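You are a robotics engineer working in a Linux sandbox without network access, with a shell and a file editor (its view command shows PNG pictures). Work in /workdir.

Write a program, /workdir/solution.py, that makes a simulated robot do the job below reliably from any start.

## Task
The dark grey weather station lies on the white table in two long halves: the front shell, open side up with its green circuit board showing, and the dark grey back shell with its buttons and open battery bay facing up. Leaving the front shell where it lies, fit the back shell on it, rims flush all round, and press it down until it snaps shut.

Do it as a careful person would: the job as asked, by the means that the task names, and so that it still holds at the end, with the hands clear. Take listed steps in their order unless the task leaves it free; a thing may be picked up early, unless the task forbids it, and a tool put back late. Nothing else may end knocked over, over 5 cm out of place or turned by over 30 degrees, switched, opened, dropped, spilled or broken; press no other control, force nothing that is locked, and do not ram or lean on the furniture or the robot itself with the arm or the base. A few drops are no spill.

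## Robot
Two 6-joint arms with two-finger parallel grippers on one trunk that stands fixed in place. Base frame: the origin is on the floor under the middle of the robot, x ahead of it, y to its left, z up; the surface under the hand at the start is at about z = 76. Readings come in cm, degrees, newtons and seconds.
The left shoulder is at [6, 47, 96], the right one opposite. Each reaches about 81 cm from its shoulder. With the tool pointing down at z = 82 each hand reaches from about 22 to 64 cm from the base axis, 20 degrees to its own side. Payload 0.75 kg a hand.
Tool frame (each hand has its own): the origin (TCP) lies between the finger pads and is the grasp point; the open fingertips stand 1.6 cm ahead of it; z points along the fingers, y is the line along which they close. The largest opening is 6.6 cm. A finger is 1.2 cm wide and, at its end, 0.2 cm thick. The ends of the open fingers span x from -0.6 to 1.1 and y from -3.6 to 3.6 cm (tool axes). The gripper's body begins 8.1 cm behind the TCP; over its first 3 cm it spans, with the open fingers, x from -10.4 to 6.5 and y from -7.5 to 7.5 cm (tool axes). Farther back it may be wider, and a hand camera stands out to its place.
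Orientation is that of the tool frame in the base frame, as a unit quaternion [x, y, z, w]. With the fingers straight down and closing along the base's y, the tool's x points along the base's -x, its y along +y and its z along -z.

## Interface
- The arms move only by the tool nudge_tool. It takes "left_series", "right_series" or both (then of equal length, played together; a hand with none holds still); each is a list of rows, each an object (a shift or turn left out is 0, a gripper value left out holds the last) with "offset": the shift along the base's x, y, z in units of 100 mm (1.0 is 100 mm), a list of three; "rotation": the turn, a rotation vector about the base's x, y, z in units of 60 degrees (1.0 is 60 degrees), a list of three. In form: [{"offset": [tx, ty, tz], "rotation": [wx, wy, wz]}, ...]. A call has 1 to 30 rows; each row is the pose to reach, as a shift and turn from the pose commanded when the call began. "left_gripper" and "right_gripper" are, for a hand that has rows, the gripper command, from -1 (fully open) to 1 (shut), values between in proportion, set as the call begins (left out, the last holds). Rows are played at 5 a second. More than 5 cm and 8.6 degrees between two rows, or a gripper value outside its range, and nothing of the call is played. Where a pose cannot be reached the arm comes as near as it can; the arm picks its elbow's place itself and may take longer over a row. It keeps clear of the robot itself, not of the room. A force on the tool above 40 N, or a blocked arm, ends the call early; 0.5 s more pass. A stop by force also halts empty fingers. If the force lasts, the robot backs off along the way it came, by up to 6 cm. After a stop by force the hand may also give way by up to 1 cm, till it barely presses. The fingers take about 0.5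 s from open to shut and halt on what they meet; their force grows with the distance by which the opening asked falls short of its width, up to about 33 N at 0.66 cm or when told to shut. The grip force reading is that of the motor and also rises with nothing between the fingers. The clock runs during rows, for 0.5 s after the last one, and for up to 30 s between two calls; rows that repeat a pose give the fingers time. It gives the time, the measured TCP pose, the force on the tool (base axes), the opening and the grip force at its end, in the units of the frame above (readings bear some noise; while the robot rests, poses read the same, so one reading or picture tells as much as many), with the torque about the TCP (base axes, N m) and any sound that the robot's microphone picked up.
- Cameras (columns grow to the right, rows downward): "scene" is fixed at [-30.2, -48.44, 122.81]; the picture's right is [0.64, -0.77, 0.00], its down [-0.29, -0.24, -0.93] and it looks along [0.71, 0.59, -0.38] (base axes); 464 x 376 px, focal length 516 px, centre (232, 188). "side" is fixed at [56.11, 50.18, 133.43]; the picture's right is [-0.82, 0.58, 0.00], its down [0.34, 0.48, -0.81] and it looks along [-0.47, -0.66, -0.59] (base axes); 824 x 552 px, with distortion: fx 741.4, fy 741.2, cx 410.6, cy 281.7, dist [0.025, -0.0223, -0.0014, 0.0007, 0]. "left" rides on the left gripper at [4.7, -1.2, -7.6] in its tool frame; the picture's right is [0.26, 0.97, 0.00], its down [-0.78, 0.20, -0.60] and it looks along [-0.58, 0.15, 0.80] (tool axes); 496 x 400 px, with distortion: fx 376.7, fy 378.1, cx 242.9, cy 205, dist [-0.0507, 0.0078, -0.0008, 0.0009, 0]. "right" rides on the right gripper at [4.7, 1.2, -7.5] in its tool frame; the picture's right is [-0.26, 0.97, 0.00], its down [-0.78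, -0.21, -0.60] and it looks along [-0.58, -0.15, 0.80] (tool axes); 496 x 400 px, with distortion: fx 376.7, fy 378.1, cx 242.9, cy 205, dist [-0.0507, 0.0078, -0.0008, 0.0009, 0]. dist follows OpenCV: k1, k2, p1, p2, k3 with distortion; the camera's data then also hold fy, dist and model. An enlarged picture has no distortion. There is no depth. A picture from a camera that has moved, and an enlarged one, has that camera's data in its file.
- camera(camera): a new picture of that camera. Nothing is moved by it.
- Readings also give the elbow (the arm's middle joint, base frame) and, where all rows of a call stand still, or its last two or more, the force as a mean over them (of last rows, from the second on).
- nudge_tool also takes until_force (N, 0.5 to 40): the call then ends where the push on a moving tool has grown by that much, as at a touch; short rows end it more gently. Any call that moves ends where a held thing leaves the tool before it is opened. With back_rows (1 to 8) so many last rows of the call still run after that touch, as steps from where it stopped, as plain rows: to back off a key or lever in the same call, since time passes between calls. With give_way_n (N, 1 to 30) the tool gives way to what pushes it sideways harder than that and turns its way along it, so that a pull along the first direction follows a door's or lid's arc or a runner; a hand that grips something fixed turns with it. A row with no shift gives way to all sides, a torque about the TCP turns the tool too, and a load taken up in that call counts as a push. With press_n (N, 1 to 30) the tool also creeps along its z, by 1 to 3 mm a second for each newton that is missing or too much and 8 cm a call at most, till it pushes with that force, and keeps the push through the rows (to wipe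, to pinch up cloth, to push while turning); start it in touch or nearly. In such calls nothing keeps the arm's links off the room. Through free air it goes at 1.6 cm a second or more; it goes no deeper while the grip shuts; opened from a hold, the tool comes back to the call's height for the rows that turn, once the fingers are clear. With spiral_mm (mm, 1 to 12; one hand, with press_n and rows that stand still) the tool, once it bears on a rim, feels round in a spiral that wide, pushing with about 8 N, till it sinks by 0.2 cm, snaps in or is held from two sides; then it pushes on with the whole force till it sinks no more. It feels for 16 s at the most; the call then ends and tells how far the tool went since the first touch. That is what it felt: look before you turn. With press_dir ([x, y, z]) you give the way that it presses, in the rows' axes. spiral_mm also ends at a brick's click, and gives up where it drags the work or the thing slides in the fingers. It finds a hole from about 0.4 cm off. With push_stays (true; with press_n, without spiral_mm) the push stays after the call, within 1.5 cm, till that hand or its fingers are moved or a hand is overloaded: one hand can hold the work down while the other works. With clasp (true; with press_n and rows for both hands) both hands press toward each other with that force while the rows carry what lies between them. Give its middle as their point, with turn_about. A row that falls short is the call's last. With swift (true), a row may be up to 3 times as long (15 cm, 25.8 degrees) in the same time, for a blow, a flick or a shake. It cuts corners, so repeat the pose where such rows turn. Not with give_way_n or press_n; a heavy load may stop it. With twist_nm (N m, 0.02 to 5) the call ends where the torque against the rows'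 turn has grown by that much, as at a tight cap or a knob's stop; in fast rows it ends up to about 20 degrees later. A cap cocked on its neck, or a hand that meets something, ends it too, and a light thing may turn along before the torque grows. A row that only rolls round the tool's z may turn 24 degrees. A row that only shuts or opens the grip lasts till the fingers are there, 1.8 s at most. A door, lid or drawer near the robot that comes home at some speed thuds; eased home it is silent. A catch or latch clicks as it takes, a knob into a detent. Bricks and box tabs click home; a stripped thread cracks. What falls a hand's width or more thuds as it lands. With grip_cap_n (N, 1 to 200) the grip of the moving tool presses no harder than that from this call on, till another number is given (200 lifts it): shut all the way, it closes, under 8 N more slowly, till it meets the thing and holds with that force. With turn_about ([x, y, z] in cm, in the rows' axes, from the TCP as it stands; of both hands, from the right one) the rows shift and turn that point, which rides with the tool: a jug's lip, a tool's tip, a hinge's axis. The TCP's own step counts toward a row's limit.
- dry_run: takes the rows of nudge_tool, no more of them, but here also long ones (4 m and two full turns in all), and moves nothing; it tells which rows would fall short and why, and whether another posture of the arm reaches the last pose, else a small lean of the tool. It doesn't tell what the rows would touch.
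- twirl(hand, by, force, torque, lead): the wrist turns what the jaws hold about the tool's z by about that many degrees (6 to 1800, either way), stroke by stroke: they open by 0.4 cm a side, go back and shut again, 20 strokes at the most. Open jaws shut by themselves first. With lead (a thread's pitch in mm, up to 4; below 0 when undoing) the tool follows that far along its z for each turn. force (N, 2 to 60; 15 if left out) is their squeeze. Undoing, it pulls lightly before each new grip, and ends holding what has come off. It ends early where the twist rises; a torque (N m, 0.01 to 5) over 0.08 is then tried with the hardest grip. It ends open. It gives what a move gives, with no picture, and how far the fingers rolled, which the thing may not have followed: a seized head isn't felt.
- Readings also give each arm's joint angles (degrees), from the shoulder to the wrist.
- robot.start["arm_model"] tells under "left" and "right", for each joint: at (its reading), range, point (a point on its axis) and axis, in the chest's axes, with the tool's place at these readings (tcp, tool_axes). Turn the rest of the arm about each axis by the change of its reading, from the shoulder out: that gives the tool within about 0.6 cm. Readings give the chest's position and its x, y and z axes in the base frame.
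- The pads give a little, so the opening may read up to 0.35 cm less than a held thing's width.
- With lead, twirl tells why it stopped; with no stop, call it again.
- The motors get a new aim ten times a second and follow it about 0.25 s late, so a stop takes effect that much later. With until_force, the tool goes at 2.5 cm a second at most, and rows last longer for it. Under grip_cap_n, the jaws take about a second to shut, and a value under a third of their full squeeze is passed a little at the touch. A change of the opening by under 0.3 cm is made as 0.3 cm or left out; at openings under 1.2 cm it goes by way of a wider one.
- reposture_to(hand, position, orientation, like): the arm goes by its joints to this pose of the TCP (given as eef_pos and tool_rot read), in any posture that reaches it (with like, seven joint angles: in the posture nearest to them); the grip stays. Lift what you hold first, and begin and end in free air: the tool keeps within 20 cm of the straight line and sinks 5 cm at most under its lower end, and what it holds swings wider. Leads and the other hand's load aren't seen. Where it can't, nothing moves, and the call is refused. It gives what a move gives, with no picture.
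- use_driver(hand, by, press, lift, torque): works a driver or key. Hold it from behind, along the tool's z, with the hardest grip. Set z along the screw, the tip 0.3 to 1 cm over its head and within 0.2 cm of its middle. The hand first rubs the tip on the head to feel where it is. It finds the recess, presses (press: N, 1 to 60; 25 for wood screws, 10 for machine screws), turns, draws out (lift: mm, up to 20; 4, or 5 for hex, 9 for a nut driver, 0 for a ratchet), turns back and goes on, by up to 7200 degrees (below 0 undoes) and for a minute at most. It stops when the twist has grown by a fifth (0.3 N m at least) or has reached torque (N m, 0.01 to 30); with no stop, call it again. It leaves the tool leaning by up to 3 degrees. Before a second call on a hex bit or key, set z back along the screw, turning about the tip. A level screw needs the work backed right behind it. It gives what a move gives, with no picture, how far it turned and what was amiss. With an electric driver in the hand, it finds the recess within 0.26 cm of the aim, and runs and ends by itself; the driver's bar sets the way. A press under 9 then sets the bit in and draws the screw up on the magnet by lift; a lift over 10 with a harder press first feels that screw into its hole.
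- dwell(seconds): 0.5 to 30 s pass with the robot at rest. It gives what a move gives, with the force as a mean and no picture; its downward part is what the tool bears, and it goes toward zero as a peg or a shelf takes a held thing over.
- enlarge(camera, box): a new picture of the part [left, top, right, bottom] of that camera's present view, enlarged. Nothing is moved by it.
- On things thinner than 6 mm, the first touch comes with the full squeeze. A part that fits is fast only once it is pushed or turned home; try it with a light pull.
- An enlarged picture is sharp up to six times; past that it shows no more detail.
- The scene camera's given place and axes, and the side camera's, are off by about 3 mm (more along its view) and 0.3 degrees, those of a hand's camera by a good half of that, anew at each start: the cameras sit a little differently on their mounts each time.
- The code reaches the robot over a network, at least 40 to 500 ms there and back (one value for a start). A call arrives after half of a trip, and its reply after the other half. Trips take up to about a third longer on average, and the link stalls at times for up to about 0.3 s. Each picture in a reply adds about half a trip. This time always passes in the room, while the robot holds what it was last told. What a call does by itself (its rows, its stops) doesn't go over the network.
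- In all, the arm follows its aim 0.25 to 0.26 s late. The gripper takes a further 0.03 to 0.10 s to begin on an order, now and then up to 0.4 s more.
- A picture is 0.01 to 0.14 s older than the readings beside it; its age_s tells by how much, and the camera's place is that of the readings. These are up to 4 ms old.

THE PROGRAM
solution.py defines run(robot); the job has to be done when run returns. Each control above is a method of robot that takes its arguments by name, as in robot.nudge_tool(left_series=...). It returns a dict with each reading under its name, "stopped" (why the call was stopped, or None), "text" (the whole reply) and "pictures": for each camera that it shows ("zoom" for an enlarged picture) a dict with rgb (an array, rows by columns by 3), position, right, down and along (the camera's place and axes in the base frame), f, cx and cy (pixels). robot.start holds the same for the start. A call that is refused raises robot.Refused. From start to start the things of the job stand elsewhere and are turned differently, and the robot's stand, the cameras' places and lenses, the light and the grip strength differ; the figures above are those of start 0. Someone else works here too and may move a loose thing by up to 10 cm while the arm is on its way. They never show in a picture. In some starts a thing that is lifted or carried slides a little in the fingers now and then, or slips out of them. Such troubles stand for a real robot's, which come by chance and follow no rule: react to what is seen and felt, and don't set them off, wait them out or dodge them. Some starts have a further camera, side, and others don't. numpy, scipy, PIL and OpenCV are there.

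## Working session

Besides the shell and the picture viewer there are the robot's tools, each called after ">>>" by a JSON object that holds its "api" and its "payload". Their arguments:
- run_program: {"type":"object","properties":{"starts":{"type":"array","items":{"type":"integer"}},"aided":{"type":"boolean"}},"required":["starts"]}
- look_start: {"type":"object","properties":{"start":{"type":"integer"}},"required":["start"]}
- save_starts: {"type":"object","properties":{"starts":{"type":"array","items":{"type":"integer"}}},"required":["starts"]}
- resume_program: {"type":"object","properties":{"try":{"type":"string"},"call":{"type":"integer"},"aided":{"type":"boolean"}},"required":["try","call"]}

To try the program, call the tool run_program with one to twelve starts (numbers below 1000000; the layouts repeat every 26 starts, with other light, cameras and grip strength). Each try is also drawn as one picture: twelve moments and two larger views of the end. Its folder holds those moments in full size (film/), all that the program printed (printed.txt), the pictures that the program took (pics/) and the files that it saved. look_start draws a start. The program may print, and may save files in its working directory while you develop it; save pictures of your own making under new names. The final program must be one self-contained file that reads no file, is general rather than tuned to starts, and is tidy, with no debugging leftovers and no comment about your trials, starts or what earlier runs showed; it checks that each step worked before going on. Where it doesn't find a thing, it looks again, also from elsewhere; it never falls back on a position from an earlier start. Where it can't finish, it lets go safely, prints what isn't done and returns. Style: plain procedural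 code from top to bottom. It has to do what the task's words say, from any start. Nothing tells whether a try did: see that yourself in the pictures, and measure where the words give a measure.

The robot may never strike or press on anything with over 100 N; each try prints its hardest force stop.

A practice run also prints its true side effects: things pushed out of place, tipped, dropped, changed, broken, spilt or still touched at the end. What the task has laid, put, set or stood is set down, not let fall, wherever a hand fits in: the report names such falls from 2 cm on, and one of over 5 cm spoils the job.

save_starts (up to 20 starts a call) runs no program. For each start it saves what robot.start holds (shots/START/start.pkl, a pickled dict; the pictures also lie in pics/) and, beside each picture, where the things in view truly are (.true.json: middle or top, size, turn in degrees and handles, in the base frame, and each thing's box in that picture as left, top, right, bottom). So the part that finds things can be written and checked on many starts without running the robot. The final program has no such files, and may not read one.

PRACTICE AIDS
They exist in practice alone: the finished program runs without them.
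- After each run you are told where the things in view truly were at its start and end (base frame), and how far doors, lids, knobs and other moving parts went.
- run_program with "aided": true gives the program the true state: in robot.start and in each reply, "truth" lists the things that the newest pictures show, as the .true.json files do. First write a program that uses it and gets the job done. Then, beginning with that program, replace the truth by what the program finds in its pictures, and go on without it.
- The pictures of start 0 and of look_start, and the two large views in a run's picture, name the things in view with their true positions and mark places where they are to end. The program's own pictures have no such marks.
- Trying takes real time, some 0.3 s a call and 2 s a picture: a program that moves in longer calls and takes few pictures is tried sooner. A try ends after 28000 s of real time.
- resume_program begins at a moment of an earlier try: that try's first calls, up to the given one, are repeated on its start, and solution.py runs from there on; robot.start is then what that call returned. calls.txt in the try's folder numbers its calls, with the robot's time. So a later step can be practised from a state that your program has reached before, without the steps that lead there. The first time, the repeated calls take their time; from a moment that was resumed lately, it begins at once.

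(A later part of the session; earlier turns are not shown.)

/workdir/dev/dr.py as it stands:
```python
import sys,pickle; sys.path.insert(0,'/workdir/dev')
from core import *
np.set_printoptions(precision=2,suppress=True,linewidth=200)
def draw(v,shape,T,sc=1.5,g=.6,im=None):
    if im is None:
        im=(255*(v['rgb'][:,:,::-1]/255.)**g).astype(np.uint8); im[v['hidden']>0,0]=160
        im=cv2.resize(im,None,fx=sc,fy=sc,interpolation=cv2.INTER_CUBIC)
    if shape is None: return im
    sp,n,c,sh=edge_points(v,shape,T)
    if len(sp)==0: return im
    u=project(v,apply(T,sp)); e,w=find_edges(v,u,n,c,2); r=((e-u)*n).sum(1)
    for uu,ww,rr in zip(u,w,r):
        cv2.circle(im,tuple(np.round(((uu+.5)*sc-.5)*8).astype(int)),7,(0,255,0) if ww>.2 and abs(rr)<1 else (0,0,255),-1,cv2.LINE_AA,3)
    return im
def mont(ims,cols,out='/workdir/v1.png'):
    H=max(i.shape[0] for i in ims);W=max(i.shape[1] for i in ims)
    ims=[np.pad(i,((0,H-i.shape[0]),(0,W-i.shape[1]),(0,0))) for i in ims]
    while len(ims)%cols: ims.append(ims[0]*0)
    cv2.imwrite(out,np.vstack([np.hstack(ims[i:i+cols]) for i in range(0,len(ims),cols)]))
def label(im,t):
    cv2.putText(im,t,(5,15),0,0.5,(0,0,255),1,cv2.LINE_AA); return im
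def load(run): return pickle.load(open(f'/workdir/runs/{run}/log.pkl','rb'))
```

```bash
cd /workdir/dev; cat main.py; cat lf.py; cat fits.py
```

```text
# ---------------------------------------------------------------- the job

WATCH = frame(turn(z=180) @ DOWN, [15.7, 0, 20])
ENDS = [[-11.7, 0, 0], [11.7, 0, 0]]


def choose_grip(left, back, front):
    """A pinch of the battery bay's side wall with which the arm reaches both shells, not stretched if possible."""
    grips = [grip_pose(lean, -6.3, 2.38 * side, 0.55)
             for side, lean in ((1, 25), (1, 32), (-1, 25), (-1, 32), (1, 38), (-1, 38), (-1, 43), (-1, 48))]
    bends = [min(elbow_bend(left, back @ grip), elbow_bend(left, raised(front, RIM) @ grip), 38) for grip in grips]
    note('grip', int(np.argmax(bends)), max(bends))  #D
    if max(bends) < 15:
        raise Setback("the shells are out of the left arm's reach")
    return grips[int(np.argmax(bends))]


def take_hold(left, back, front):
    """Pinch the back shell by the wall of its battery bay. Gives the pose in which it lies."""
    shapes = [BACK, STACK]
    back = face(left, shapes, 'back', back, grip_pose(15, -14, 0, 0, 11))
    grip = choose_grip(left, back, front)
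    back = approach(left, shapes, back, raised(grip, 4.5))
    back = approach(left, shapes, back, raised(grip, 2.2), (.4, .25, .5), opening=3.4)
    back = approach(left, shapes, back, grip, (.35, .3, .2), spread=0)
    set_fingers(left, 0)
    if not 1.2 < left['width'] < 2.2:
        raise Setback('the fingers have missed the wall of the battery bay')
    left['hold'] = inv(true_pose(left)) @ back
    return back


def feel_hold(left):
    """See with the hand's own camera how the shell hangs in the fingers."""
    T, pivot = true_pose(left) @ left['hold'], np.array([-6.5, 0, 0.8])
    drooped = [T @ frame(turn(y=angle), pivot - turn(y=angle) @ pivot) for angle in (0, 3, 6, 9, 13)]
    seen, score, _ = locate(look(left), BACK, drooped)
    note('hold' if score < .7 or np.abs(gap(T, seen)[3:]).max() > 1.5 else '_hold', left['width'], score, gap(np.eye(4), inv(T) @ seen))  #D
    if score > 0.6:
        left['hold'] = inv(true_pose(left)) @ seen
        if np.linalg.norm(gap(T, seen)[3:]) > 10:
            raise Setback('the back shell hangs badly in the fingers')


def see_held(left, right, front, expected, spread):
    """The held shell's pose in the front shell's axes as the right hand sees it, and that picture."""
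    view = look(right)
    mark(view, 'hidden', fingers(left['width']), front @ expected @ inv(left['hold']), 4)
    mark(view, 'dark', FRONT[:1], front, 3)
    seen, score, shown = locate(view, BACK, around(front @ expected, spread))
    if score < 0.7 and spread > 1:
        found = search(view, [BACK], (front @ expected)[2, 3])
        seen, score = (seen, score) if found is None else (found, 1)
    note('_held', score, shown, gap(expected, inv(front) @ seen))  #D
    if score < 0.6:
        raise Setback('the held shell cannot be made out')
    return inv(front) @ seen, view


def hand_for(left, now, goal):
    """The left hand's pose that takes the held shell from now to goal, both in the front shell's axes."""
    return true_pose(left) @ left['hold'] @ inv(now) @ goal @ inv(left['hold'])


def carry(left, right, front):
    """Carry the shell low over the front shell, checking both on the way. Gives the front's pose and the shell's on it."""
    glide(left, raised(true_pose(left), 2.8), 0.6)
    feel_hold(left)
    now = inv(front) @ true_pose(left) @ left['hold']
    for x in (-24, -14):
        goal = frame(turn(y=-2), (x, 0, 3.8))
        for _ in range(4):
            glide(left, hand_for(left, now, goal), 1.5)
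            feel_hold(left)
            now, view = see_held(left, right, front, goal, 3 if x < -20 else 1)
            held = front @ now
            view['dark'][:] = 0
            mark(view, 'hidden', BACK[:1], held, 6)
            seen, score, shown = locate(view, FRONT, around(front, 2))
            note('leg' if score < .85 or np.abs(gap(front, seen)[[0, 1, 2, 5]]).max() > .1 or np.abs(gap(goal, now)[:3]).max() > 1.5 else '_leg', x, gap(goal, now), 'front', score, shown, gap(front, seen))  #D
            front = seen if score > 0.7 and np.linalg.norm(gap(front, seen)[:3]) < 2.5 else face(right, [FRONT], 'front', None, WATCH)
            now = inv(front) @ held
            if np.linalg.norm(gap(goal, now)[:3]) < 3:
                break
        else:
            raise Setback('the back shell cannot be brought up to the front shell')
    goal = frame(turn(y=-1), (0, 0, RIM + 2))
    glide(left, hand_for(left, now, goal), 1.0)
    return front, see_held(left, right, front, goal, 1)[0]


def lay_on(left, right, front, now):
    """Line the shell up just above the front shell's rim, lower it and let go."""
    lags, expected_lag = [], left['lag'][(DETOUR < 0).astype(int), range(6)]
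    for count in range(16):
        goal = frame(p=(0.03, 0, RIM + (1.4 if count == 0 else 0.75)))
        aim = solve(left, as_read(left, hand_for(left, now, goal))) + (np.mean(lags[-4:], 0) if lags else expected_lag)
        ease_in(left, aim)
        lags.append(aim - solve(left, left['read']))
        now = see_held(left, right, front, goal, 1)[0]
        miss = np.abs(apply(now, ENDS) - apply(goal, ENDS))
        note('_cycle', count, gap(goal, now), miss)  #D
        if count > 0 and miss[:, :2].max() < 0.04 + 0.006 * count and miss[:, 2].max() < 0.25:
            break
    note('lined', count, gap(goal, now))  #D
    if miss.max() > 0.4:
        raise Setback('the shells cannot be lined up')
    drop = SEAT - 0.05 - apply(now, ENDS)[:, 2].mean()
    way = solve(left, as_read(left, hand_for(left, now, raised(now, drop)))) - solve(left, left['read'])
    play(left, [forward(left, aim + share * way)[0] for share in [*np.linspace(.1, 1, 10), 1]])
    note('down', gap(frame(p=(0, 0, SEAT)), see_held(left, right, front, raised(now, drop), 0)[0]))  #D
    withdraw(left)


def withdraw(left):
    """Open the fingers, rise and go aside."""
    left['hold'] = None
    if left['width'] < 3:
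        set_fingers(left, 3.4)
    glide(left, raised(true_pose(left), 4), 0.8)
    T = true_pose(left)
    glide(left, frame(T[:3, :3], [T[0, 3], max(T[1, 3], 30), TABLE + 18]), 2.5, opening=6.6)


def nudge(right, stack, x, y, direction):
    """Push both shells' walls at x, y with the upright edges of the open fingers until they are flush there."""
    wall = frame(turn(z=direction), [x, y, -SEAT])
    apart, beside, past = (wall @ grip_pose(20.5, gap_ - 0.94, 0, z) for gap_, z in ((-1.5, 5.5), (-.8, .5), (.2, .5)))
    if min(elbow_bend(right, stack @ offset) for offset in (apart, past)) < 15:
        return stack
    stack = approach(right, [STACK], stack, apart, spread=2, pace=2.5)
    stack = before = approach(right, [STACK], stack, beside, (.35, .35, .25))
    for _ in range(3):
        stack = approach(right, [STACK], stack, past, spread=0, pace=0.15)
        pushed = (inv(before @ wall) @ stack @ wall)[0, 3]
        note('pushed', direction, pushed)  #D
        if pushed > 0.1:
            break
    glide(right, stack @ beside, 0.5)
    glide(right, stack @ apart, 1.5)
    return face(right, [STACK], 'back', stack, raised(WATCH, -SEAT))


def press(right, stack):
    """Press on the middle of the back shell, clear of its buttons, a little harder each time until it snaps."""
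    touch = stack @ frame(turn(z=180) @ DOWN, [0.4, 0, TOP + 1.56])
    glide(right, raised(touch, 3), 2.0, opening=0)
    glide(right, raised(touch, 0.3), 0.8)
    outward = touch[:2, 3] - right['points'][0, :2]
    way = np.r_[-0.2 * outward / np.linalg.norm(outward), -1]
    note('_touch', gap(touch, true_pose(right))[:3])  #D
    try:
        for newtons in (12, 18, 23, 27):
            if 'snap' not in right['sounds']:
                play(right, [right['aim']] * 15, press_n=newtons, press_dir=(way / np.linalg.norm(way)).tolist())
                note('press' if 'snap' in right['sounds'] or newtons == 27 else '_press', newtons, gap(touch, true_pose(right))[:3])  #D
    except Setback as trouble:
        print('The press ended early:', trouble)
    glide(right, frame(p=-9 * way) @ true_pose(right), 1.0)
    return face(right, [STACK], 'back', stack, raised(WATCH, -SEAT))


def shut(right, front):
    """Bring the rims flush and press until the snap is heard, three times at most. Gives the back shell's pose."""
    view = look(right)
    mark(view, 'dark', FRONT[:1], front, 3)
    stack, score, _ = locate(view, BACK, around(raised(front, SEAT), 1))
    miss = apply(inv(front) @ stack, ENDS) - ENDS
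    note('laid', score, gap(frame(p=(0, 0, SEAT)), inv(front) @ stack), miss[:, 1])  #D
    stack = face(right, [STACK], 'back', stack, raised(WATCH, -SEAT))
    if score < 0.6 or np.abs(miss[:, :2]).max() > 0.6:
        return stack
    side = 1 if miss[:, 1].sum() > 0 else -1
    for count in range(3):
        if count > 0 or np.abs(miss[:, :2]).max() > 0.15:
            stack = nudge(right, stack, 11.2, 0, 180)
            stack = nudge(right, stack, 0, 3.58 * side, -86.6 * side)
            side = -side
        stack = press(right, stack)
        if 'snap' in right['sounds']:
            break
    return stack


def set_down(left, spot):
    """Put the held shell back on its spot of the table."""
    held = true_pose(left) @ left['hold']
    above = raised(spot, 3.5)
    if np.linalg.norm(gap(held, spot)[:2]) > 3:
        glide(left, raised(true_pose(left), max(above[2, 3] - held[2, 3], 0.5)), 1.0)
        glide(left, above @ inv(left['hold']), 1.5)
    glide(left, raised(spot, -0.2) @ inv(left['hold']), 0.5)


def stand_back(right, front):
    """Lift the right hand off the shells and take it back to its viewpoint."""
    if true_pose(right)[2, 3] < TABLE + 10:
        glide(right, raised(true_pose(right), 6), 1.0)
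        glide(right, front @ WATCH, 2.5, opening=6.6)


def attempt(step, *arguments):
    """Do a step that makes things safe; its failure must not keep the next one from being done."""
    try:
        step(*arguments)
    except (Setback, arguments[0]['robot'].Refused) as trouble:
        print('Setback:', trouble)


def run(robot):
    try: job(robot)  #D
    finally: dump()  #D
def job(robot):  #D
    left, right = new_arm(robot, 'left'), new_arm(robot, 'right')
    front = back = spot = None
    for _ in range(8):
        try:
            if front is None:
                front = face(right, [FRONT], 'front', None, WATCH)
            back = take_hold(left, back, front)
            if spot is None or np.linalg.norm(gap(back, front)[:2]) > 25:
                spot = back
            front, now = carry(left, right, front)
            lay_on(left, right, front, now)
            back = raised(front, SEAT)
            back = shut(right, front)
            front = raised(back, -SEAT)
        except (Setback, robot.Refused) as trouble:
            print('Setback:', trouble)
            if left['hold'] is not None:
                if left['width'] > 1:
                    attempt(set_down, left, spot)
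                back = true_pose(left) @ left['hold']
                back[2, 3] = spot[2, 3]
            attempt(withdraw, left)
            attempt(stand_back, right, front)
        if 'snap' in left['sounds'] + right['sounds']:
            print('The back shell has snapped shut on the front shell.')
            return
    print('Not done: the back shell has not snapped shut on the front shell.')
from dr import *
log=load(sys.argv[1]); F=[a for a,k in log if a[0]=='_fit']
def nm(s): return 'front' if len(s)==len(FRONT) else ('back' if len(s[0][1])==len(BACK[0][1]) else 'stack')
print(' '.join(f'{i}:{nm(a[2])[0]}{a[4]:.2f}' for i,a in enumerate(F)))
from dr import *
# fits.py run cols scale [indices]
log=load(sys.argv[1]); F=[a for a,k in log if a[0]=='_fit']; print(len(F))
idx=[int(i) for i in sys.argv[4:]] or range(len(F))
mont([label(draw(F[i][1],F[i][2],F[i][3],float(sys.argv[3])),f'{i} {F[i][4]:.2f}') for i in idx],int(sys.argv[2]))
```

```bash
cd /workdir/dev; cat dr.py; cat fitz.py; ls ../runs | tail -8; cat ../runs/025_start14/printed.txt; python lf.py ../runs/025_start14
```

```text
import sys,pickle; sys.path.insert(0,'/workdir/dev')
from core import *
np.set_printoptions(precision=2,suppress=True,linewidth=200)
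def draw(v,shape,T,sc=1.5,g=.6,im=None):
    if im is None:
        im=(255*(v['rgb'][:,:,::-1]/255.)**g).astype(np.uint8); im[v['hidden']>0,0]=160
        im=cv2.resize(im,None,fx=sc,fy=sc,interpolation=cv2.INTER_CUBIC)
    if shape is None: return im
    sp,n,c,sh=edge_points(v,shape,T)
    if len(sp)==0: return im
    u=project(v,apply(T,sp)); e,w=find_edges(v,u,n,c,2); r=((e-u)*n).sum(1)
    for uu,ww,rr in zip(u,w,r):
        cv2.circle(im,tuple(np.round(((uu+.5)*sc-.5)*8).astype(int)),7,(0,255,0) if ww>.2 and abs(rr)<1 else (0,0,255),-1,cv2.LINE_AA,3)
    return im
def mont(ims,cols,out='/workdir/v1.png'):
    H=max(i.shape[0] for i in ims);W=max(i.shape[1] for i in ims)
    ims=[np.pad(i,((0,H-i.shape[0]),(0,W-i.shape[1]),(0,0))) for i in ims]
    while len(ims)%cols: ims.append(ims[0]*0)
    cv2.imwrite(out,np.vstack([np.hstack(ims[i:i+cols]) for i in range(0,len(ims),cols)]))
def label(im,t):
    cv2.putText(im,t,(5,15),0,0.5,(0,0,255),1,cv2.LINE_AA); return im
def load(run): return pickle.load(open(f'/workdir/runs/{run}/log.pkl','rb'))
from dr import *
# fitz.py run cols scale indices : cropped around the shape
log=load(sys.argv[1]); F=[a for a,k in log if a[0]=='_fit']; sc=float(sys.argv[3]); ims=[]
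for i in map(int,sys.argv[4:]):
    a=F[i]; sh=a[2]; im=draw(a[1],sh,a[3],sc)
    u=project(a[1],apply(a[3],sh[0][1]))*sc; lo=np.maximum(u.min(0)-30,0).astype(int); hi=(u.max(0)+30).astype(int)
    ims.append(label(im[lo[1]:hi[1],lo[0]:hi[0]].copy(),f'{i} {a[4]:.2f}'))
mont(ims,int(sys.argv[2]))
023_start9
024_start0
024_start11
024_start9
025_start11
025_start14
025_start21
025_start3
face back 0.98 1.0 [-0.08, -0.16, -0.1, -0.8, -0.32, -0.09]
grip 0 38
hold 1.67 0.9 [-0.06, -0.12, -0.04, 3.8, 0.06, -0.97]
hold 1.67 0.55 [0.1, -0.14, -0.12, -0.18, 0.88, -0.89]
leg -24 [-0.63, -3.55, -0.43, -4.44, -0.29, -2.88] front 0.97 1.0 [0.01, 0.01, 0.02, 0.04, 0.09, 0.03]
lined 10 [0.01, 0.02, -0.1, 0.2, -0.0, 0.14]
down [0.04, 0.09, 0.23, -0.27, -0.18, 0.12]
laid 0.98 [-0.02, 0.08, 0.11, -0.78, 0.06, 0.24] [0.03, 0.13]
press 27 [0.33, -0.02, -0.29]
face back 0.65 1.0 False
face back 0.66 1.0 False
face back 0.65 1.0 False
face back 0.64 1.0 False
face back 0.64 1.0 False
Setback: the back shell cannot be made out from near by
face back 0.41 1.0 [0.4, -2.79, -0.36, -0.2, -1.66, -1.03]
face back 0.87 1.0 [-0.25, 0.1, 0.09, -0.24, 0.33, 0.16]
grip 1 38
 near 3 0.98 [-0.01, -0.06, -0.19, 0.21, 0.15, -0.25]
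hold 1.63 0.43 [-0.24, 0.62, 0.03, 2.96, 0.78, 3.29]
leg -24 [-0.61, -3.08, 0.01, 0.61, 1.69, -3.24] front 0.95 1.0 [0.46, 0.6, 0.02, 0.31, -1.1, -1.21]
lined 4 [-0.02, 0.01, 0.08, -0.0, -0.08, -0.11]
down [0.05, -0.0, 0.18, 0.26, -0.25, -0.18]
laid 0.97 [0.03, -0.03, 0.11, -0.4, 0.03, -0.1] [-0.01, -0.05]
heard right snap
press 18 [0.24, 0.22, -0.08]
The back shell has snapped shut on the front shell.
0:f0.93 1:f0.55 2:f0.46 3:f0.60 4:f0.39 5:f0.38 6:f0.95 7:b0.54 8:s0.70 9:b0.50 10:s0.53 11:b0.55 12:s0.52 13:b0.96 14:s0.92 15:b0.37 16:s0.32 17:b0.37 18:s0.48 19:b0.99 20:s0.92 21:b0.98 22:s0.90 23:b0.96 24:s0.96 25:b0.96 26:s0.96 27:b0.97 28:s0.97 29:b0.88 30:s0.88 31:b0.90 32:b0.55 33:b0.83 34:f0.97 35:b0.88 36:b0.89 37:f0.96 38:b0.88 39:b0.81 40:f0.97 41:b0.88 42:b0.96 43:b0.97 44:b0.95 45:b0.96 46:b0.97 47:b0.98 48:b0.97 49:b0.97 50:b0.97 51:b0.95 52:b0.95 53:b0.97 54:b0.98 55:s0.96 56:s0.65 57:s0.69 58:s0.38 59:s0.32 60:s0.29 61:s0.32 62:s0.24 63:s0.78 64:s0.51 65:s0.61 66:s0.50 67:s0.31 68:s0.35 69:s0.66 70:s0.66 71:s0.38 72:s0.31 73:s0.24 74:s0.34 75:s0.33 76:s0.80 77:s0.50 78:s0.56 79:s0.50 80:s0.34 81:s0.32 82:s0.65 83:s0.75 84:s0.36 85:s0.33 86:s0.25 87:s0.33 88:s0.31 89:s0.79 90:s0.50 91:s0.51 92:s0.67 93:s0.35 94:s0.30 95:s0.64 96:s0.71 97:s0.37 98:s0.33 99:s0.24 100:s0.33 101:s0.30 102:s0.76 103:s0.49 104:s0.49 105:s0.67 106:s0.28 107:s0.30 108:s0.64 109:s0.75 110:s0.38 111:s0.33 112:s0.24 113:s0.27 114:s0.26 115:b0.41 116:s0.41 117:b0.79 118:s0.80 119:b0.36 120:s0.36 121:b0.29 122:s0.30 123:b0.26 124:s0.28 125:b0.42 126:s0.40 127:b0.30 128:s0.29 129:b0.66 130:s0.87 131:b0.95 132:s0.95 133:b0.87 134:s0.86 135:b0.98 136:s0.98 137:b0.98 138:s0.98 139:b0.93 140:s0.92 141:b0.98 142:s0.98 143:b0.96 144:b0.43 145:b0.82 146:f0.95 147:b0.95 148:b0.89 149:f0.95 150:b0.93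 151:b0.84 152:f0.96 153:b0.93 154:b0.98 155:b0.98 156:b0.98 157:b0.98 158:b0.97 159:b0.96 160:b0.97 161:s0.92 162:s0.94
```

```bash
cd /workdir/dev; sed -i "s#load(sys.argv\[1\])#load(sys.argv[1].split('/')[-1])#" lf.py fits.py fitz.py; python fitz.py 025_start14 2 2.2 55 56 57 63
```

```text
(no output)
```

View /workdir/v1.png

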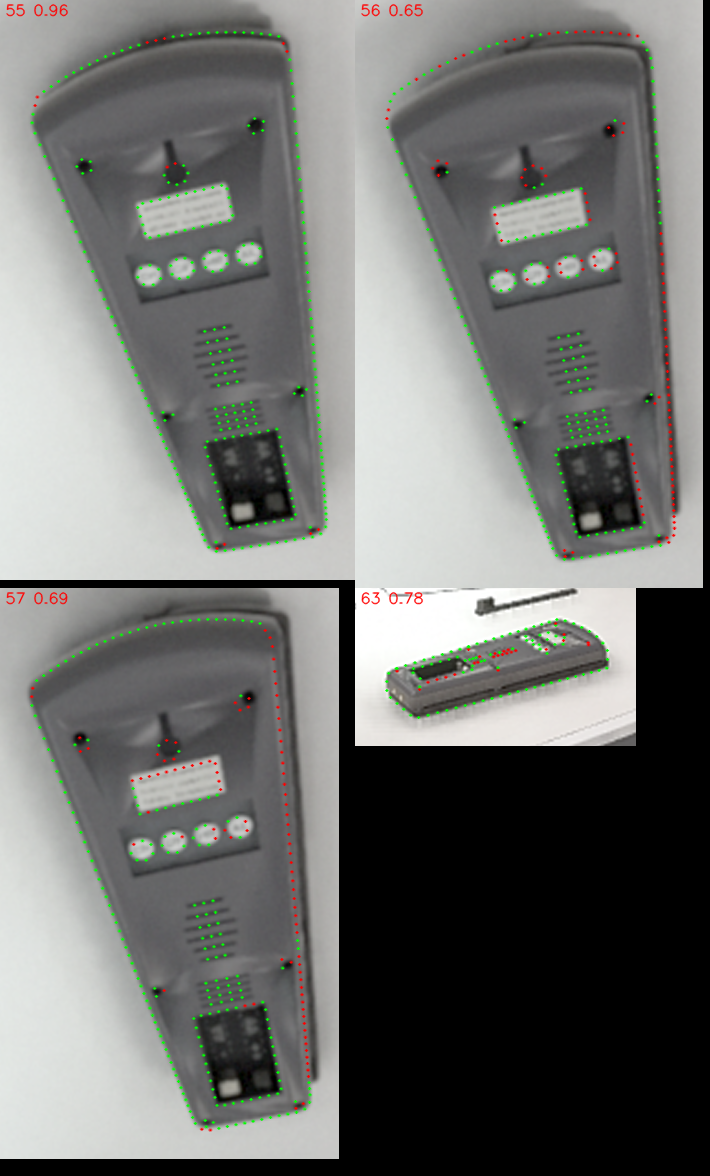

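```bash
cd /workdir/dev; cat ../runs/025_start3/printed.txt; python lf.py 025_start3; cat ../runs/025_start21/printed.txt; cat ../runs/025_start3/calls.txt | head -50 | cut -c1-170
```

```text
grip 0 38
hold 1.61 0.98 [0.13, -0.05, -1.2, -0.39, 10.04, -0.48]
Setback: the back shell hangs badly in the fingers
grip 0 38
leg -24 [-0.09, -1.22, -0.33, -1.46, 0.48, -0.52] front 0.98 1.0 [-0.18, 1.3, 0.03, 0.0, -0.06, 1.66]
lined 4 [-0.04, -0.03, -0.19, -0.08, 0.25, -0.04]
down [0.05, -0.02, 0.24, 0.17, 0.16, -0.14]
laid 0.98 [0.02, -0.01, 0.07, 0.21, 0.01, -0.16] [0.02, -0.05]
heard right snap
press 23 [0.02, 0.19, 0.01]
The back shell has snapped shut on the front shell.
0:f0.93 1:f0.52 2:f0.43 3:f0.59 4:f0.35 5:f0.48 6:f0.98 7:b0.56 8:s0.53 9:b0.42 10:s0.39 11:b0.42 12:s0.41 13:b0.99 14:s0.96 15:b0.30 16:s0.33 17:b0.32 18:s0.44 19:b0.97 20:s0.90 21:b0.97 22:s0.97 23:b0.93 24:s0.94 25:b0.87 26:s0.88 27:b0.87 28:b0.97 29:b0.87 30:f0.98 31:b0.98 32:b0.96 33:s0.90 34:b0.95 35:s0.95 36:b0.94 37:s0.94 38:b0.89 39:s0.89 40:b0.87 41:s0.88 42:b0.96 43:b0.98 44:b0.85 45:f0.98 46:b0.98 47:b0.87 48:f0.98 49:b0.97 50:b0.97 51:b0.97 52:b0.98 53:b0.98 54:b0.97 55:b0.97 56:b0.98 57:s0.97 58:s0.96
grip 2 38
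 near 0 0.65 [-0.05, -0.08, -0.07, 0.51, -0.17, 0.65]
hold 1.63 0.75 [0.01, 0.08, 0.03, 1.15, -0.17, 1.53]
hold 1.63 0.76 [-0.04, 0.06, -0.39, 0.61, 3.59, 0.35]
leg -24 [0.23, -2.75, -0.79, -0.96, 4.45, 2.54] front 0.99 1.0 [0.02, 0.0, -0.0, 0.03, -0.12, 0.01]
hold 1.63 0.84 [-0.05, 0.01, -0.49, 0.12, 4.65, 0.13]
lined 4 [0.06, -0.04, 0.14, -0.04, -0.08, 0.01]
down [-0.0, 0.02, 0.06, -0.1, -0.04, 0.02]
laid 0.98 [0.02, -0.01, 0.06, -0.15, -0.01, -0.14] [0.01, -0.04]
heard right snap
press 12 [-0.21, -0.03, -0.11]
The back shell has snapped shut on the front shell.
1 0.1 s camera
2 5.3 s nudge_tool
3 5.3 s camera
4 5.5 s camera
5 12.2 s nudge_tool
6 12.3 s camera
7 16.0 s nudge_tool
8 16.0 s camera
9 17.8 s nudge_tool
10 17.9 s camera
11 19.5 s nudge_tool
12 19.6 s camera
13 21.4 s nudge_tool
14 23.4 s nudge_tool
15 23.5 s camera
16 25.6 s nudge_tool
17 25.6 s camera
18 25.8 s camera
19 29.3 s nudge_tool
20 29.4 s camera
21 31.1 s nudge_tool
22 34.5 s nudge_tool
23 37.0 s nudge_tool
24 39.4 s nudge_tool
25 41.4 s nudge_tool
26 43.5 s nudge_tool
27 45.3 s nudge_tool
28 45.4 s camera
29 49.1 s nudge_tool
30 49.1 s camera
31 50.8 s nudge_tool
32 50.8 s camera
33 52.5 s nudge_tool
34 52.5 s camera
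35 54.6 s nudge_tool
36 54.7 s camera
37 56.5 s nudge_tool
38 58.5 s nudge_tool
39 58.5 s camera
40 60.6 s nudge_tool
41 60.6 s camera
42 60.7 s camera
43 63.9 s nudge_tool
44 64.0 s camera
45 64.1 s camera
46 68.3 s nudge_tool
47 68.3 s camera
48 71.8 s nudge_tool
49 71.8 s camera
50 75.2 s nudge_tool
```

```bash
cd /workdir/dev; python fits.py 025_start3 3 1.0 6 27 28 29 30 31; python - <<'E'
from dr import *
log=load('025_start3'); n=0
for a,k in log:
    if a[0]=='_fit':
        if n in (6,13,26,27,28,29,30,31,32,44,45): 
            T=a[1]['pose']@a[3]; print(n,T[:3,3],Rotation.from_matrix(T[:3,:3]).as_euler('ZYX',degrees=True))
        n+=1
    if a[0]=='_play' and 26<n<34: print('   play',a[1],len(a[2]),a[4][a[1]+'_eef_pos'],a[4][a[1]+'_force'],a[4][a[1]+'_grip_width'])
E
```

```text
59
6 [ 36.85 -16.05  75.56] [-89.95  -1.64   0.74]
13 [35.27 14.57 76.27] [-89.74  -0.25  -0.77]
26 [35.4  14.86 76.16] [-88.4   -0.02  -0.2 ]
   play left 5 [37.38, 21.46, 78.3] [1.7, 0.9, 7.9] 1.63
   play left 7 [36.77, 21.55, 80.37] [0.0, 0.3, -12.2] 1.63
27 [34.48 14.96 78.24] [-90.05   0.23  -1.92]
   play left 7 [38.49, 15.15, 81.84] [-10.8, 8.8, 3.1] 1.63
28 [36.27  8.49 79.93] [-90.14  -1.96  -0.5 ]
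29 [35.21  8.61 79.97] [-90.54  -1.79  -1.56]
30 [ 36.61 -15.49  76.03] [-89.94  -0.03   0.21]
   play left 9 [39.67, 5.02, 81.72] [-11.5, 11.5, 2.4] 1.61
31 [37.55 -1.9  78.66] [-89.95   7.07   0.82]
   play left 5 [39.55, 5.05, 81.85] [1.7, 0.1, -10.3] 1.61
   play left 14 [37.37, 22.18, 82.11] [11.9, -6.7, -10.6] 1.61
   play left 10 [37.58, 22.48, 78.44] [2.1, 0.5, 7.1] 1.61
   play left 5 [37.57, 22.47, 78.43] [2.9, -1.7, 0.6] 3.41
   play left 7 [37.58, 22.5, 82.5] [-0.2, -0.4, -10.7] 3.41
   play left 8 [37.93, 30.01, 94.2] [2.0, -2.5, -9.6] 6.6
   play left 6 [35.04, 31.79, 88.66] [1.1, 1.3, 6.6] 6.6
32 [36.21 15.05 76.  ] [-87.91  -0.43   0.52]
44 [35.34  8.63 79.49] [-90.41  -1.53  -1.46]
45 [ 36.4  -14.16  76.05] [-88.28   0.     0.06]
```

View /workdir/v1.png

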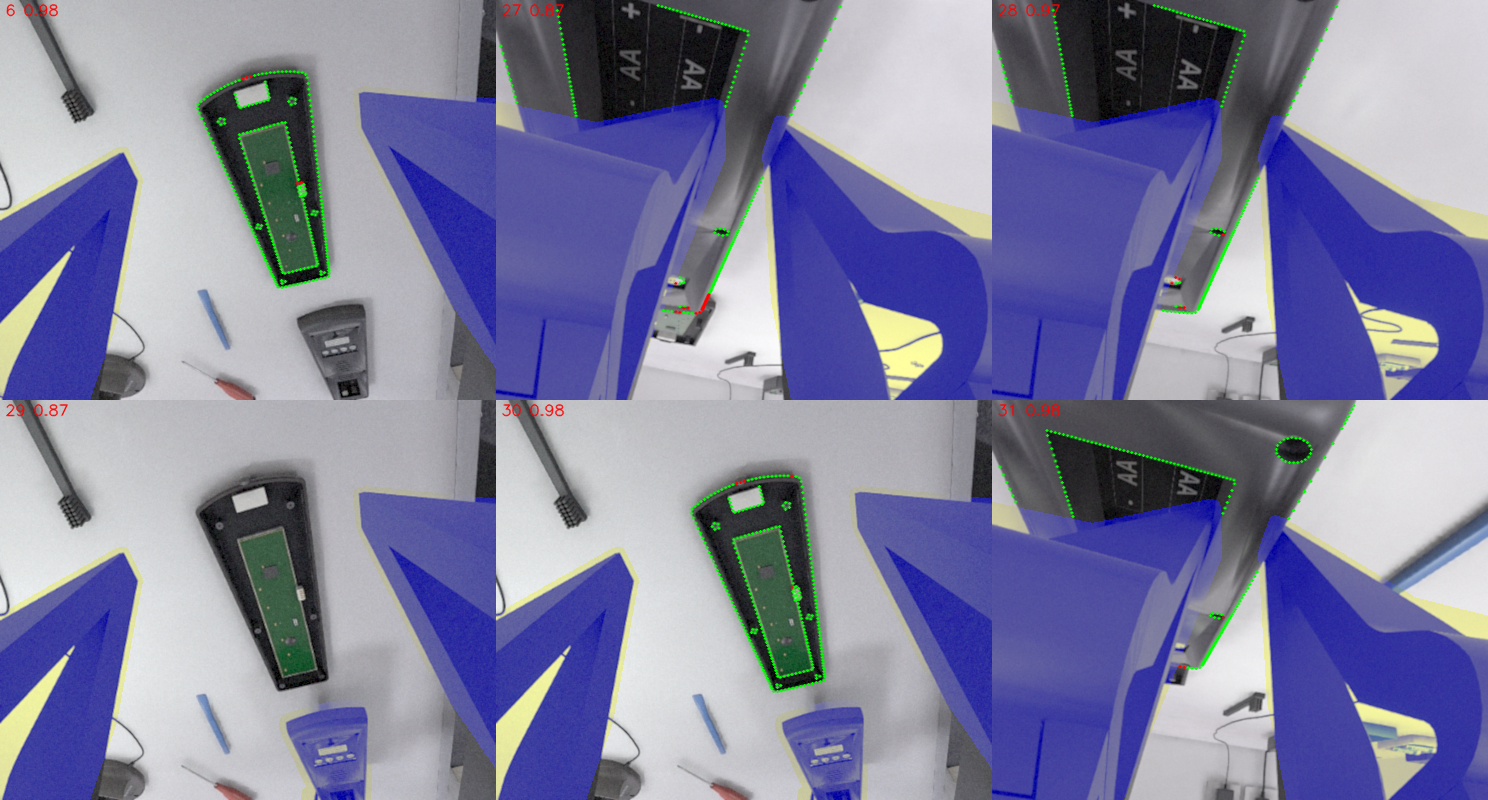

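```bash
cd /workdir/runs; grep -H -E '^(lined|down|laid|press|heard|pushed)' 02[0-5]*/printed.txt | sed 's#/printed.txt##' | cut -c1-150
```

```text
022_start9:pushed 180 [([35.9, -14.0, 76.7], -84.0), ([35.9, -14.0, 78.3], -86.0)]
022_start9:pushed -86.6 [([35.8, -14.1, 76.7], -84.0), ([35.7, -14.1, 78.3], -85.0)]
022_start9:press [-4.3, -6.9, 30.1] snap [([36.2, -13.5, 76.7], -84.0), ([36.2, -13.5, 78.1], -84.0)]
023_start9:pushed 180 [([36.2, -14.3, 76.7], -83.0), ([36.3, -14.3, 78.3], -84.0)]
023_start9:pushed -86.6 [([35.9, -14.4, 76.7], -82.0), ([35.9, -14.4, 78.3], -83.0)]
023_start9:press [0.2, -1.5, 31.5] snap [([36.3, -13.8, 76.7], -83.0), ([36.3, -13.8, 78.1], -83.0)]
024_start0:lined 3 [-0.06, -0.02, -0.08, 0.25, -0.02, 0.09]
024_start0:down [-0.1, 0.09, -0.09, 0.12, 0.17, 0.17]
024_start0:laid 0.98 [-0.06, 0.08, -0.51, -0.91, 2.21, 0.22] [0.04, 0.13]
024_start0:heard right snap
024_start0:press 18 [0.19, 0.49, -0.09]
024_start9:lined 4 [0.04, -0.05, -0.07, 0.02, -0.06, 0.03]
024_start9:down [-0.11, -0.03, 0.07, 0.31, 0.15, -0.17]
024_start9:laid 0.98 [-0.1, -0.08, -0.56, -0.49, 2.22, -0.06] [-0.07, -0.09]
024_start9:heard right snap
024_start9:press 18 [0.42, 0.47, -0.03]
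025_start11:lined 4 [0.03, 0.01, 0.03, -0.06, -0.09, 0.11]
025_start11:down [-0.0, 0.07, 0.09, 0.25, -0.07, 0.15]
025_start11:laid 0.98 [0.01, 0.05, 0.07, -0.16, -0.11, -0.01] [0.05, 0.05]
025_start11:heard right snap
025_start11:press 12 [-0.19, -0.01, -0.06]
025_start14:lined 10 [0.01, 0.02, -0.1, 0.2, -0.0, 0.14]
025_start14:down [0.04, 0.09, 0.23, -0.27, -0.18, 0.12]
025_start14:laid 0.98 [-0.02, 0.08, 0.11, -0.78, 0.06, 0.24] [0.03, 0.13]
025_start14:press 27 [0.33, -0.02, -0.29]
025_start14:lined 4 [-0.02, 0.01, 0.08, -0.0, -0.08, -0.11]
025_start14:down [0.05, -0.0, 0.18, 0.26, -0.25, -0.18]
025_start14:laid 0.97 [0.03, -0.03, 0.11, -0.4, 0.03, -0.1] [-0.01, -0.05]
025_start14:heard right snap
025_start14:press 18 [0.24, 0.22, -0.08]
025_start21:lined 4 [0.06, -0.04, 0.14, -0.04, -0.08, 0.01]
025_start21:down [-0.0, 0.02, 0.06, -0.1, -0.04, 0.02]
025_start21:laid 0.98 [0.02, -0.01, 0.06, -0.15, -0.01, -0.14] [0.01, -0.04]
025_start21:heard right snap
025_start21:press 12 [-0.21, -0.03, -0.11]
025_start3:lined 4 [-0.04, -0.03, -0.19, -0.08, 0.25, -0.04]
025_start3:down [0.05, -0.02, 0.24, 0.17, 0.16, -0.14]
025_start3:laid 0.98 [0.02, -0.01, 0.07, 0.21, 0.01, -0.16] [0.02, -0.05]
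025_start3:heard right snap
025_start3:press 23 [0.02, 0.19, 0.01]
```

```bash
cd /workdir/dev; python - <<'E'
from dr import *
for r in ('025_start14','025_start3','025_start21','025_start11'):
    print(r)
    for a,k in load(r):
        if a[0]=='_cycle': print('  ',a[1],a[2])
        if a[0] in('down',): print('  down',a[1])
E
```

```text
025_start14
   0 [ 0.12 -0.2  -0.42 -0.08  0.01 -0.58]
   1 [ 0.02  0.06  0.08 -1.01  1.8  -0.32]
   2 [ 0.06  0.05  0.46  0.89 -1.7  -0.41]
   3 [ 0.15  0.12  0.23  0.02 -0.2   0.07]
   4 [ 0.03  0.06  0.14 -0.37 -0.15  0.12]
   5 [-0.03 -0.06 -0.23  0.82  0.27 -0.16]
   6 [-0.13 -0.01 -0.13 -0.36  0.06 -0.26]
   7 [ 0.05 -0.09  0.1   0.2  -0.03 -0.21]
   8 [ 0.08  0.07  0.3  -0.23 -0.24  0.14]
   9 [ 0.1   0.06  0.22 -0.1  -0.1   0.15]
   10 [ 0.01  0.02 -0.1   0.2  -0.    0.14]
  down [ 0.04  0.09  0.23 -0.27 -0.18  0.12]
   0 [ 0.14 -0.09 -0.22  0.29 -0.31 -0.67]
   1 [ 0.02 -0.05  0.05 -0.14  0.08 -0.08]
   2 [ 0.06  0.01  0.24 -0.16 -0.1   0.15]
   3 [ 0.07 -0.    0.17 -0.08 -0.09 -0.02]
   4 [-0.02  0.01  0.08 -0.   -0.08 -0.11]
  down [ 0.05 -0.    0.18  0.26 -0.25 -0.18]
025_start3
   0 [ 0.01 -0.28 -0.53  0.3  -0.12 -1.07]
   1 [ 0.09  0.12  0.22 -0.07 -0.34 -0.01]
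   2 [0.05 0.14 0.12 0.28 0.19 0.12]
   3 [ 0.03 -0.07  0.08  0.4  -0.08 -0.18]
   4 [-0.04 -0.03 -0.19 -0.08  0.25 -0.04]
  down [ 0.05 -0.02  0.24  0.17  0.16 -0.14]
025_start21
   0 [ 0.25  0.18  0.02  0.76 -0.68  0.05]
   1 [-0.16 -0.05 -0.39 -0.18  0.37  0.04]
   2 [ 0.06  0.06  0.29 -0.12 -0.18  0.02]
   3 [ 0.08 -0.01  0.21 -0.02  0.05  0.14]
   4 [ 0.06 -0.04  0.14 -0.04 -0.08  0.01]
  down [-0.    0.02  0.06 -0.1  -0.04  0.02]
025_start11
   0 [ 0.1   0.01 -0.13  0.92 -0.23 -0.73]
   1 [ 0.15  0.02  0.38  0.02 -0.48  0.13]
   2 [-0.04 -0.08 -0.16 -0.29  0.18 -0.01]
   3 [ 0.07 -0.05  0.11  0.04 -0.11 -0.09]
   4 [ 0.03  0.01  0.03 -0.06 -0.09  0.11]
  down [-0.    0.07  0.09  0.25 -0.07  0.15]
```

```bash
cd /workdir/dev; python fits.py 025_start14 3 1.0 30 31 32 35 143 144
```

```text
163
```

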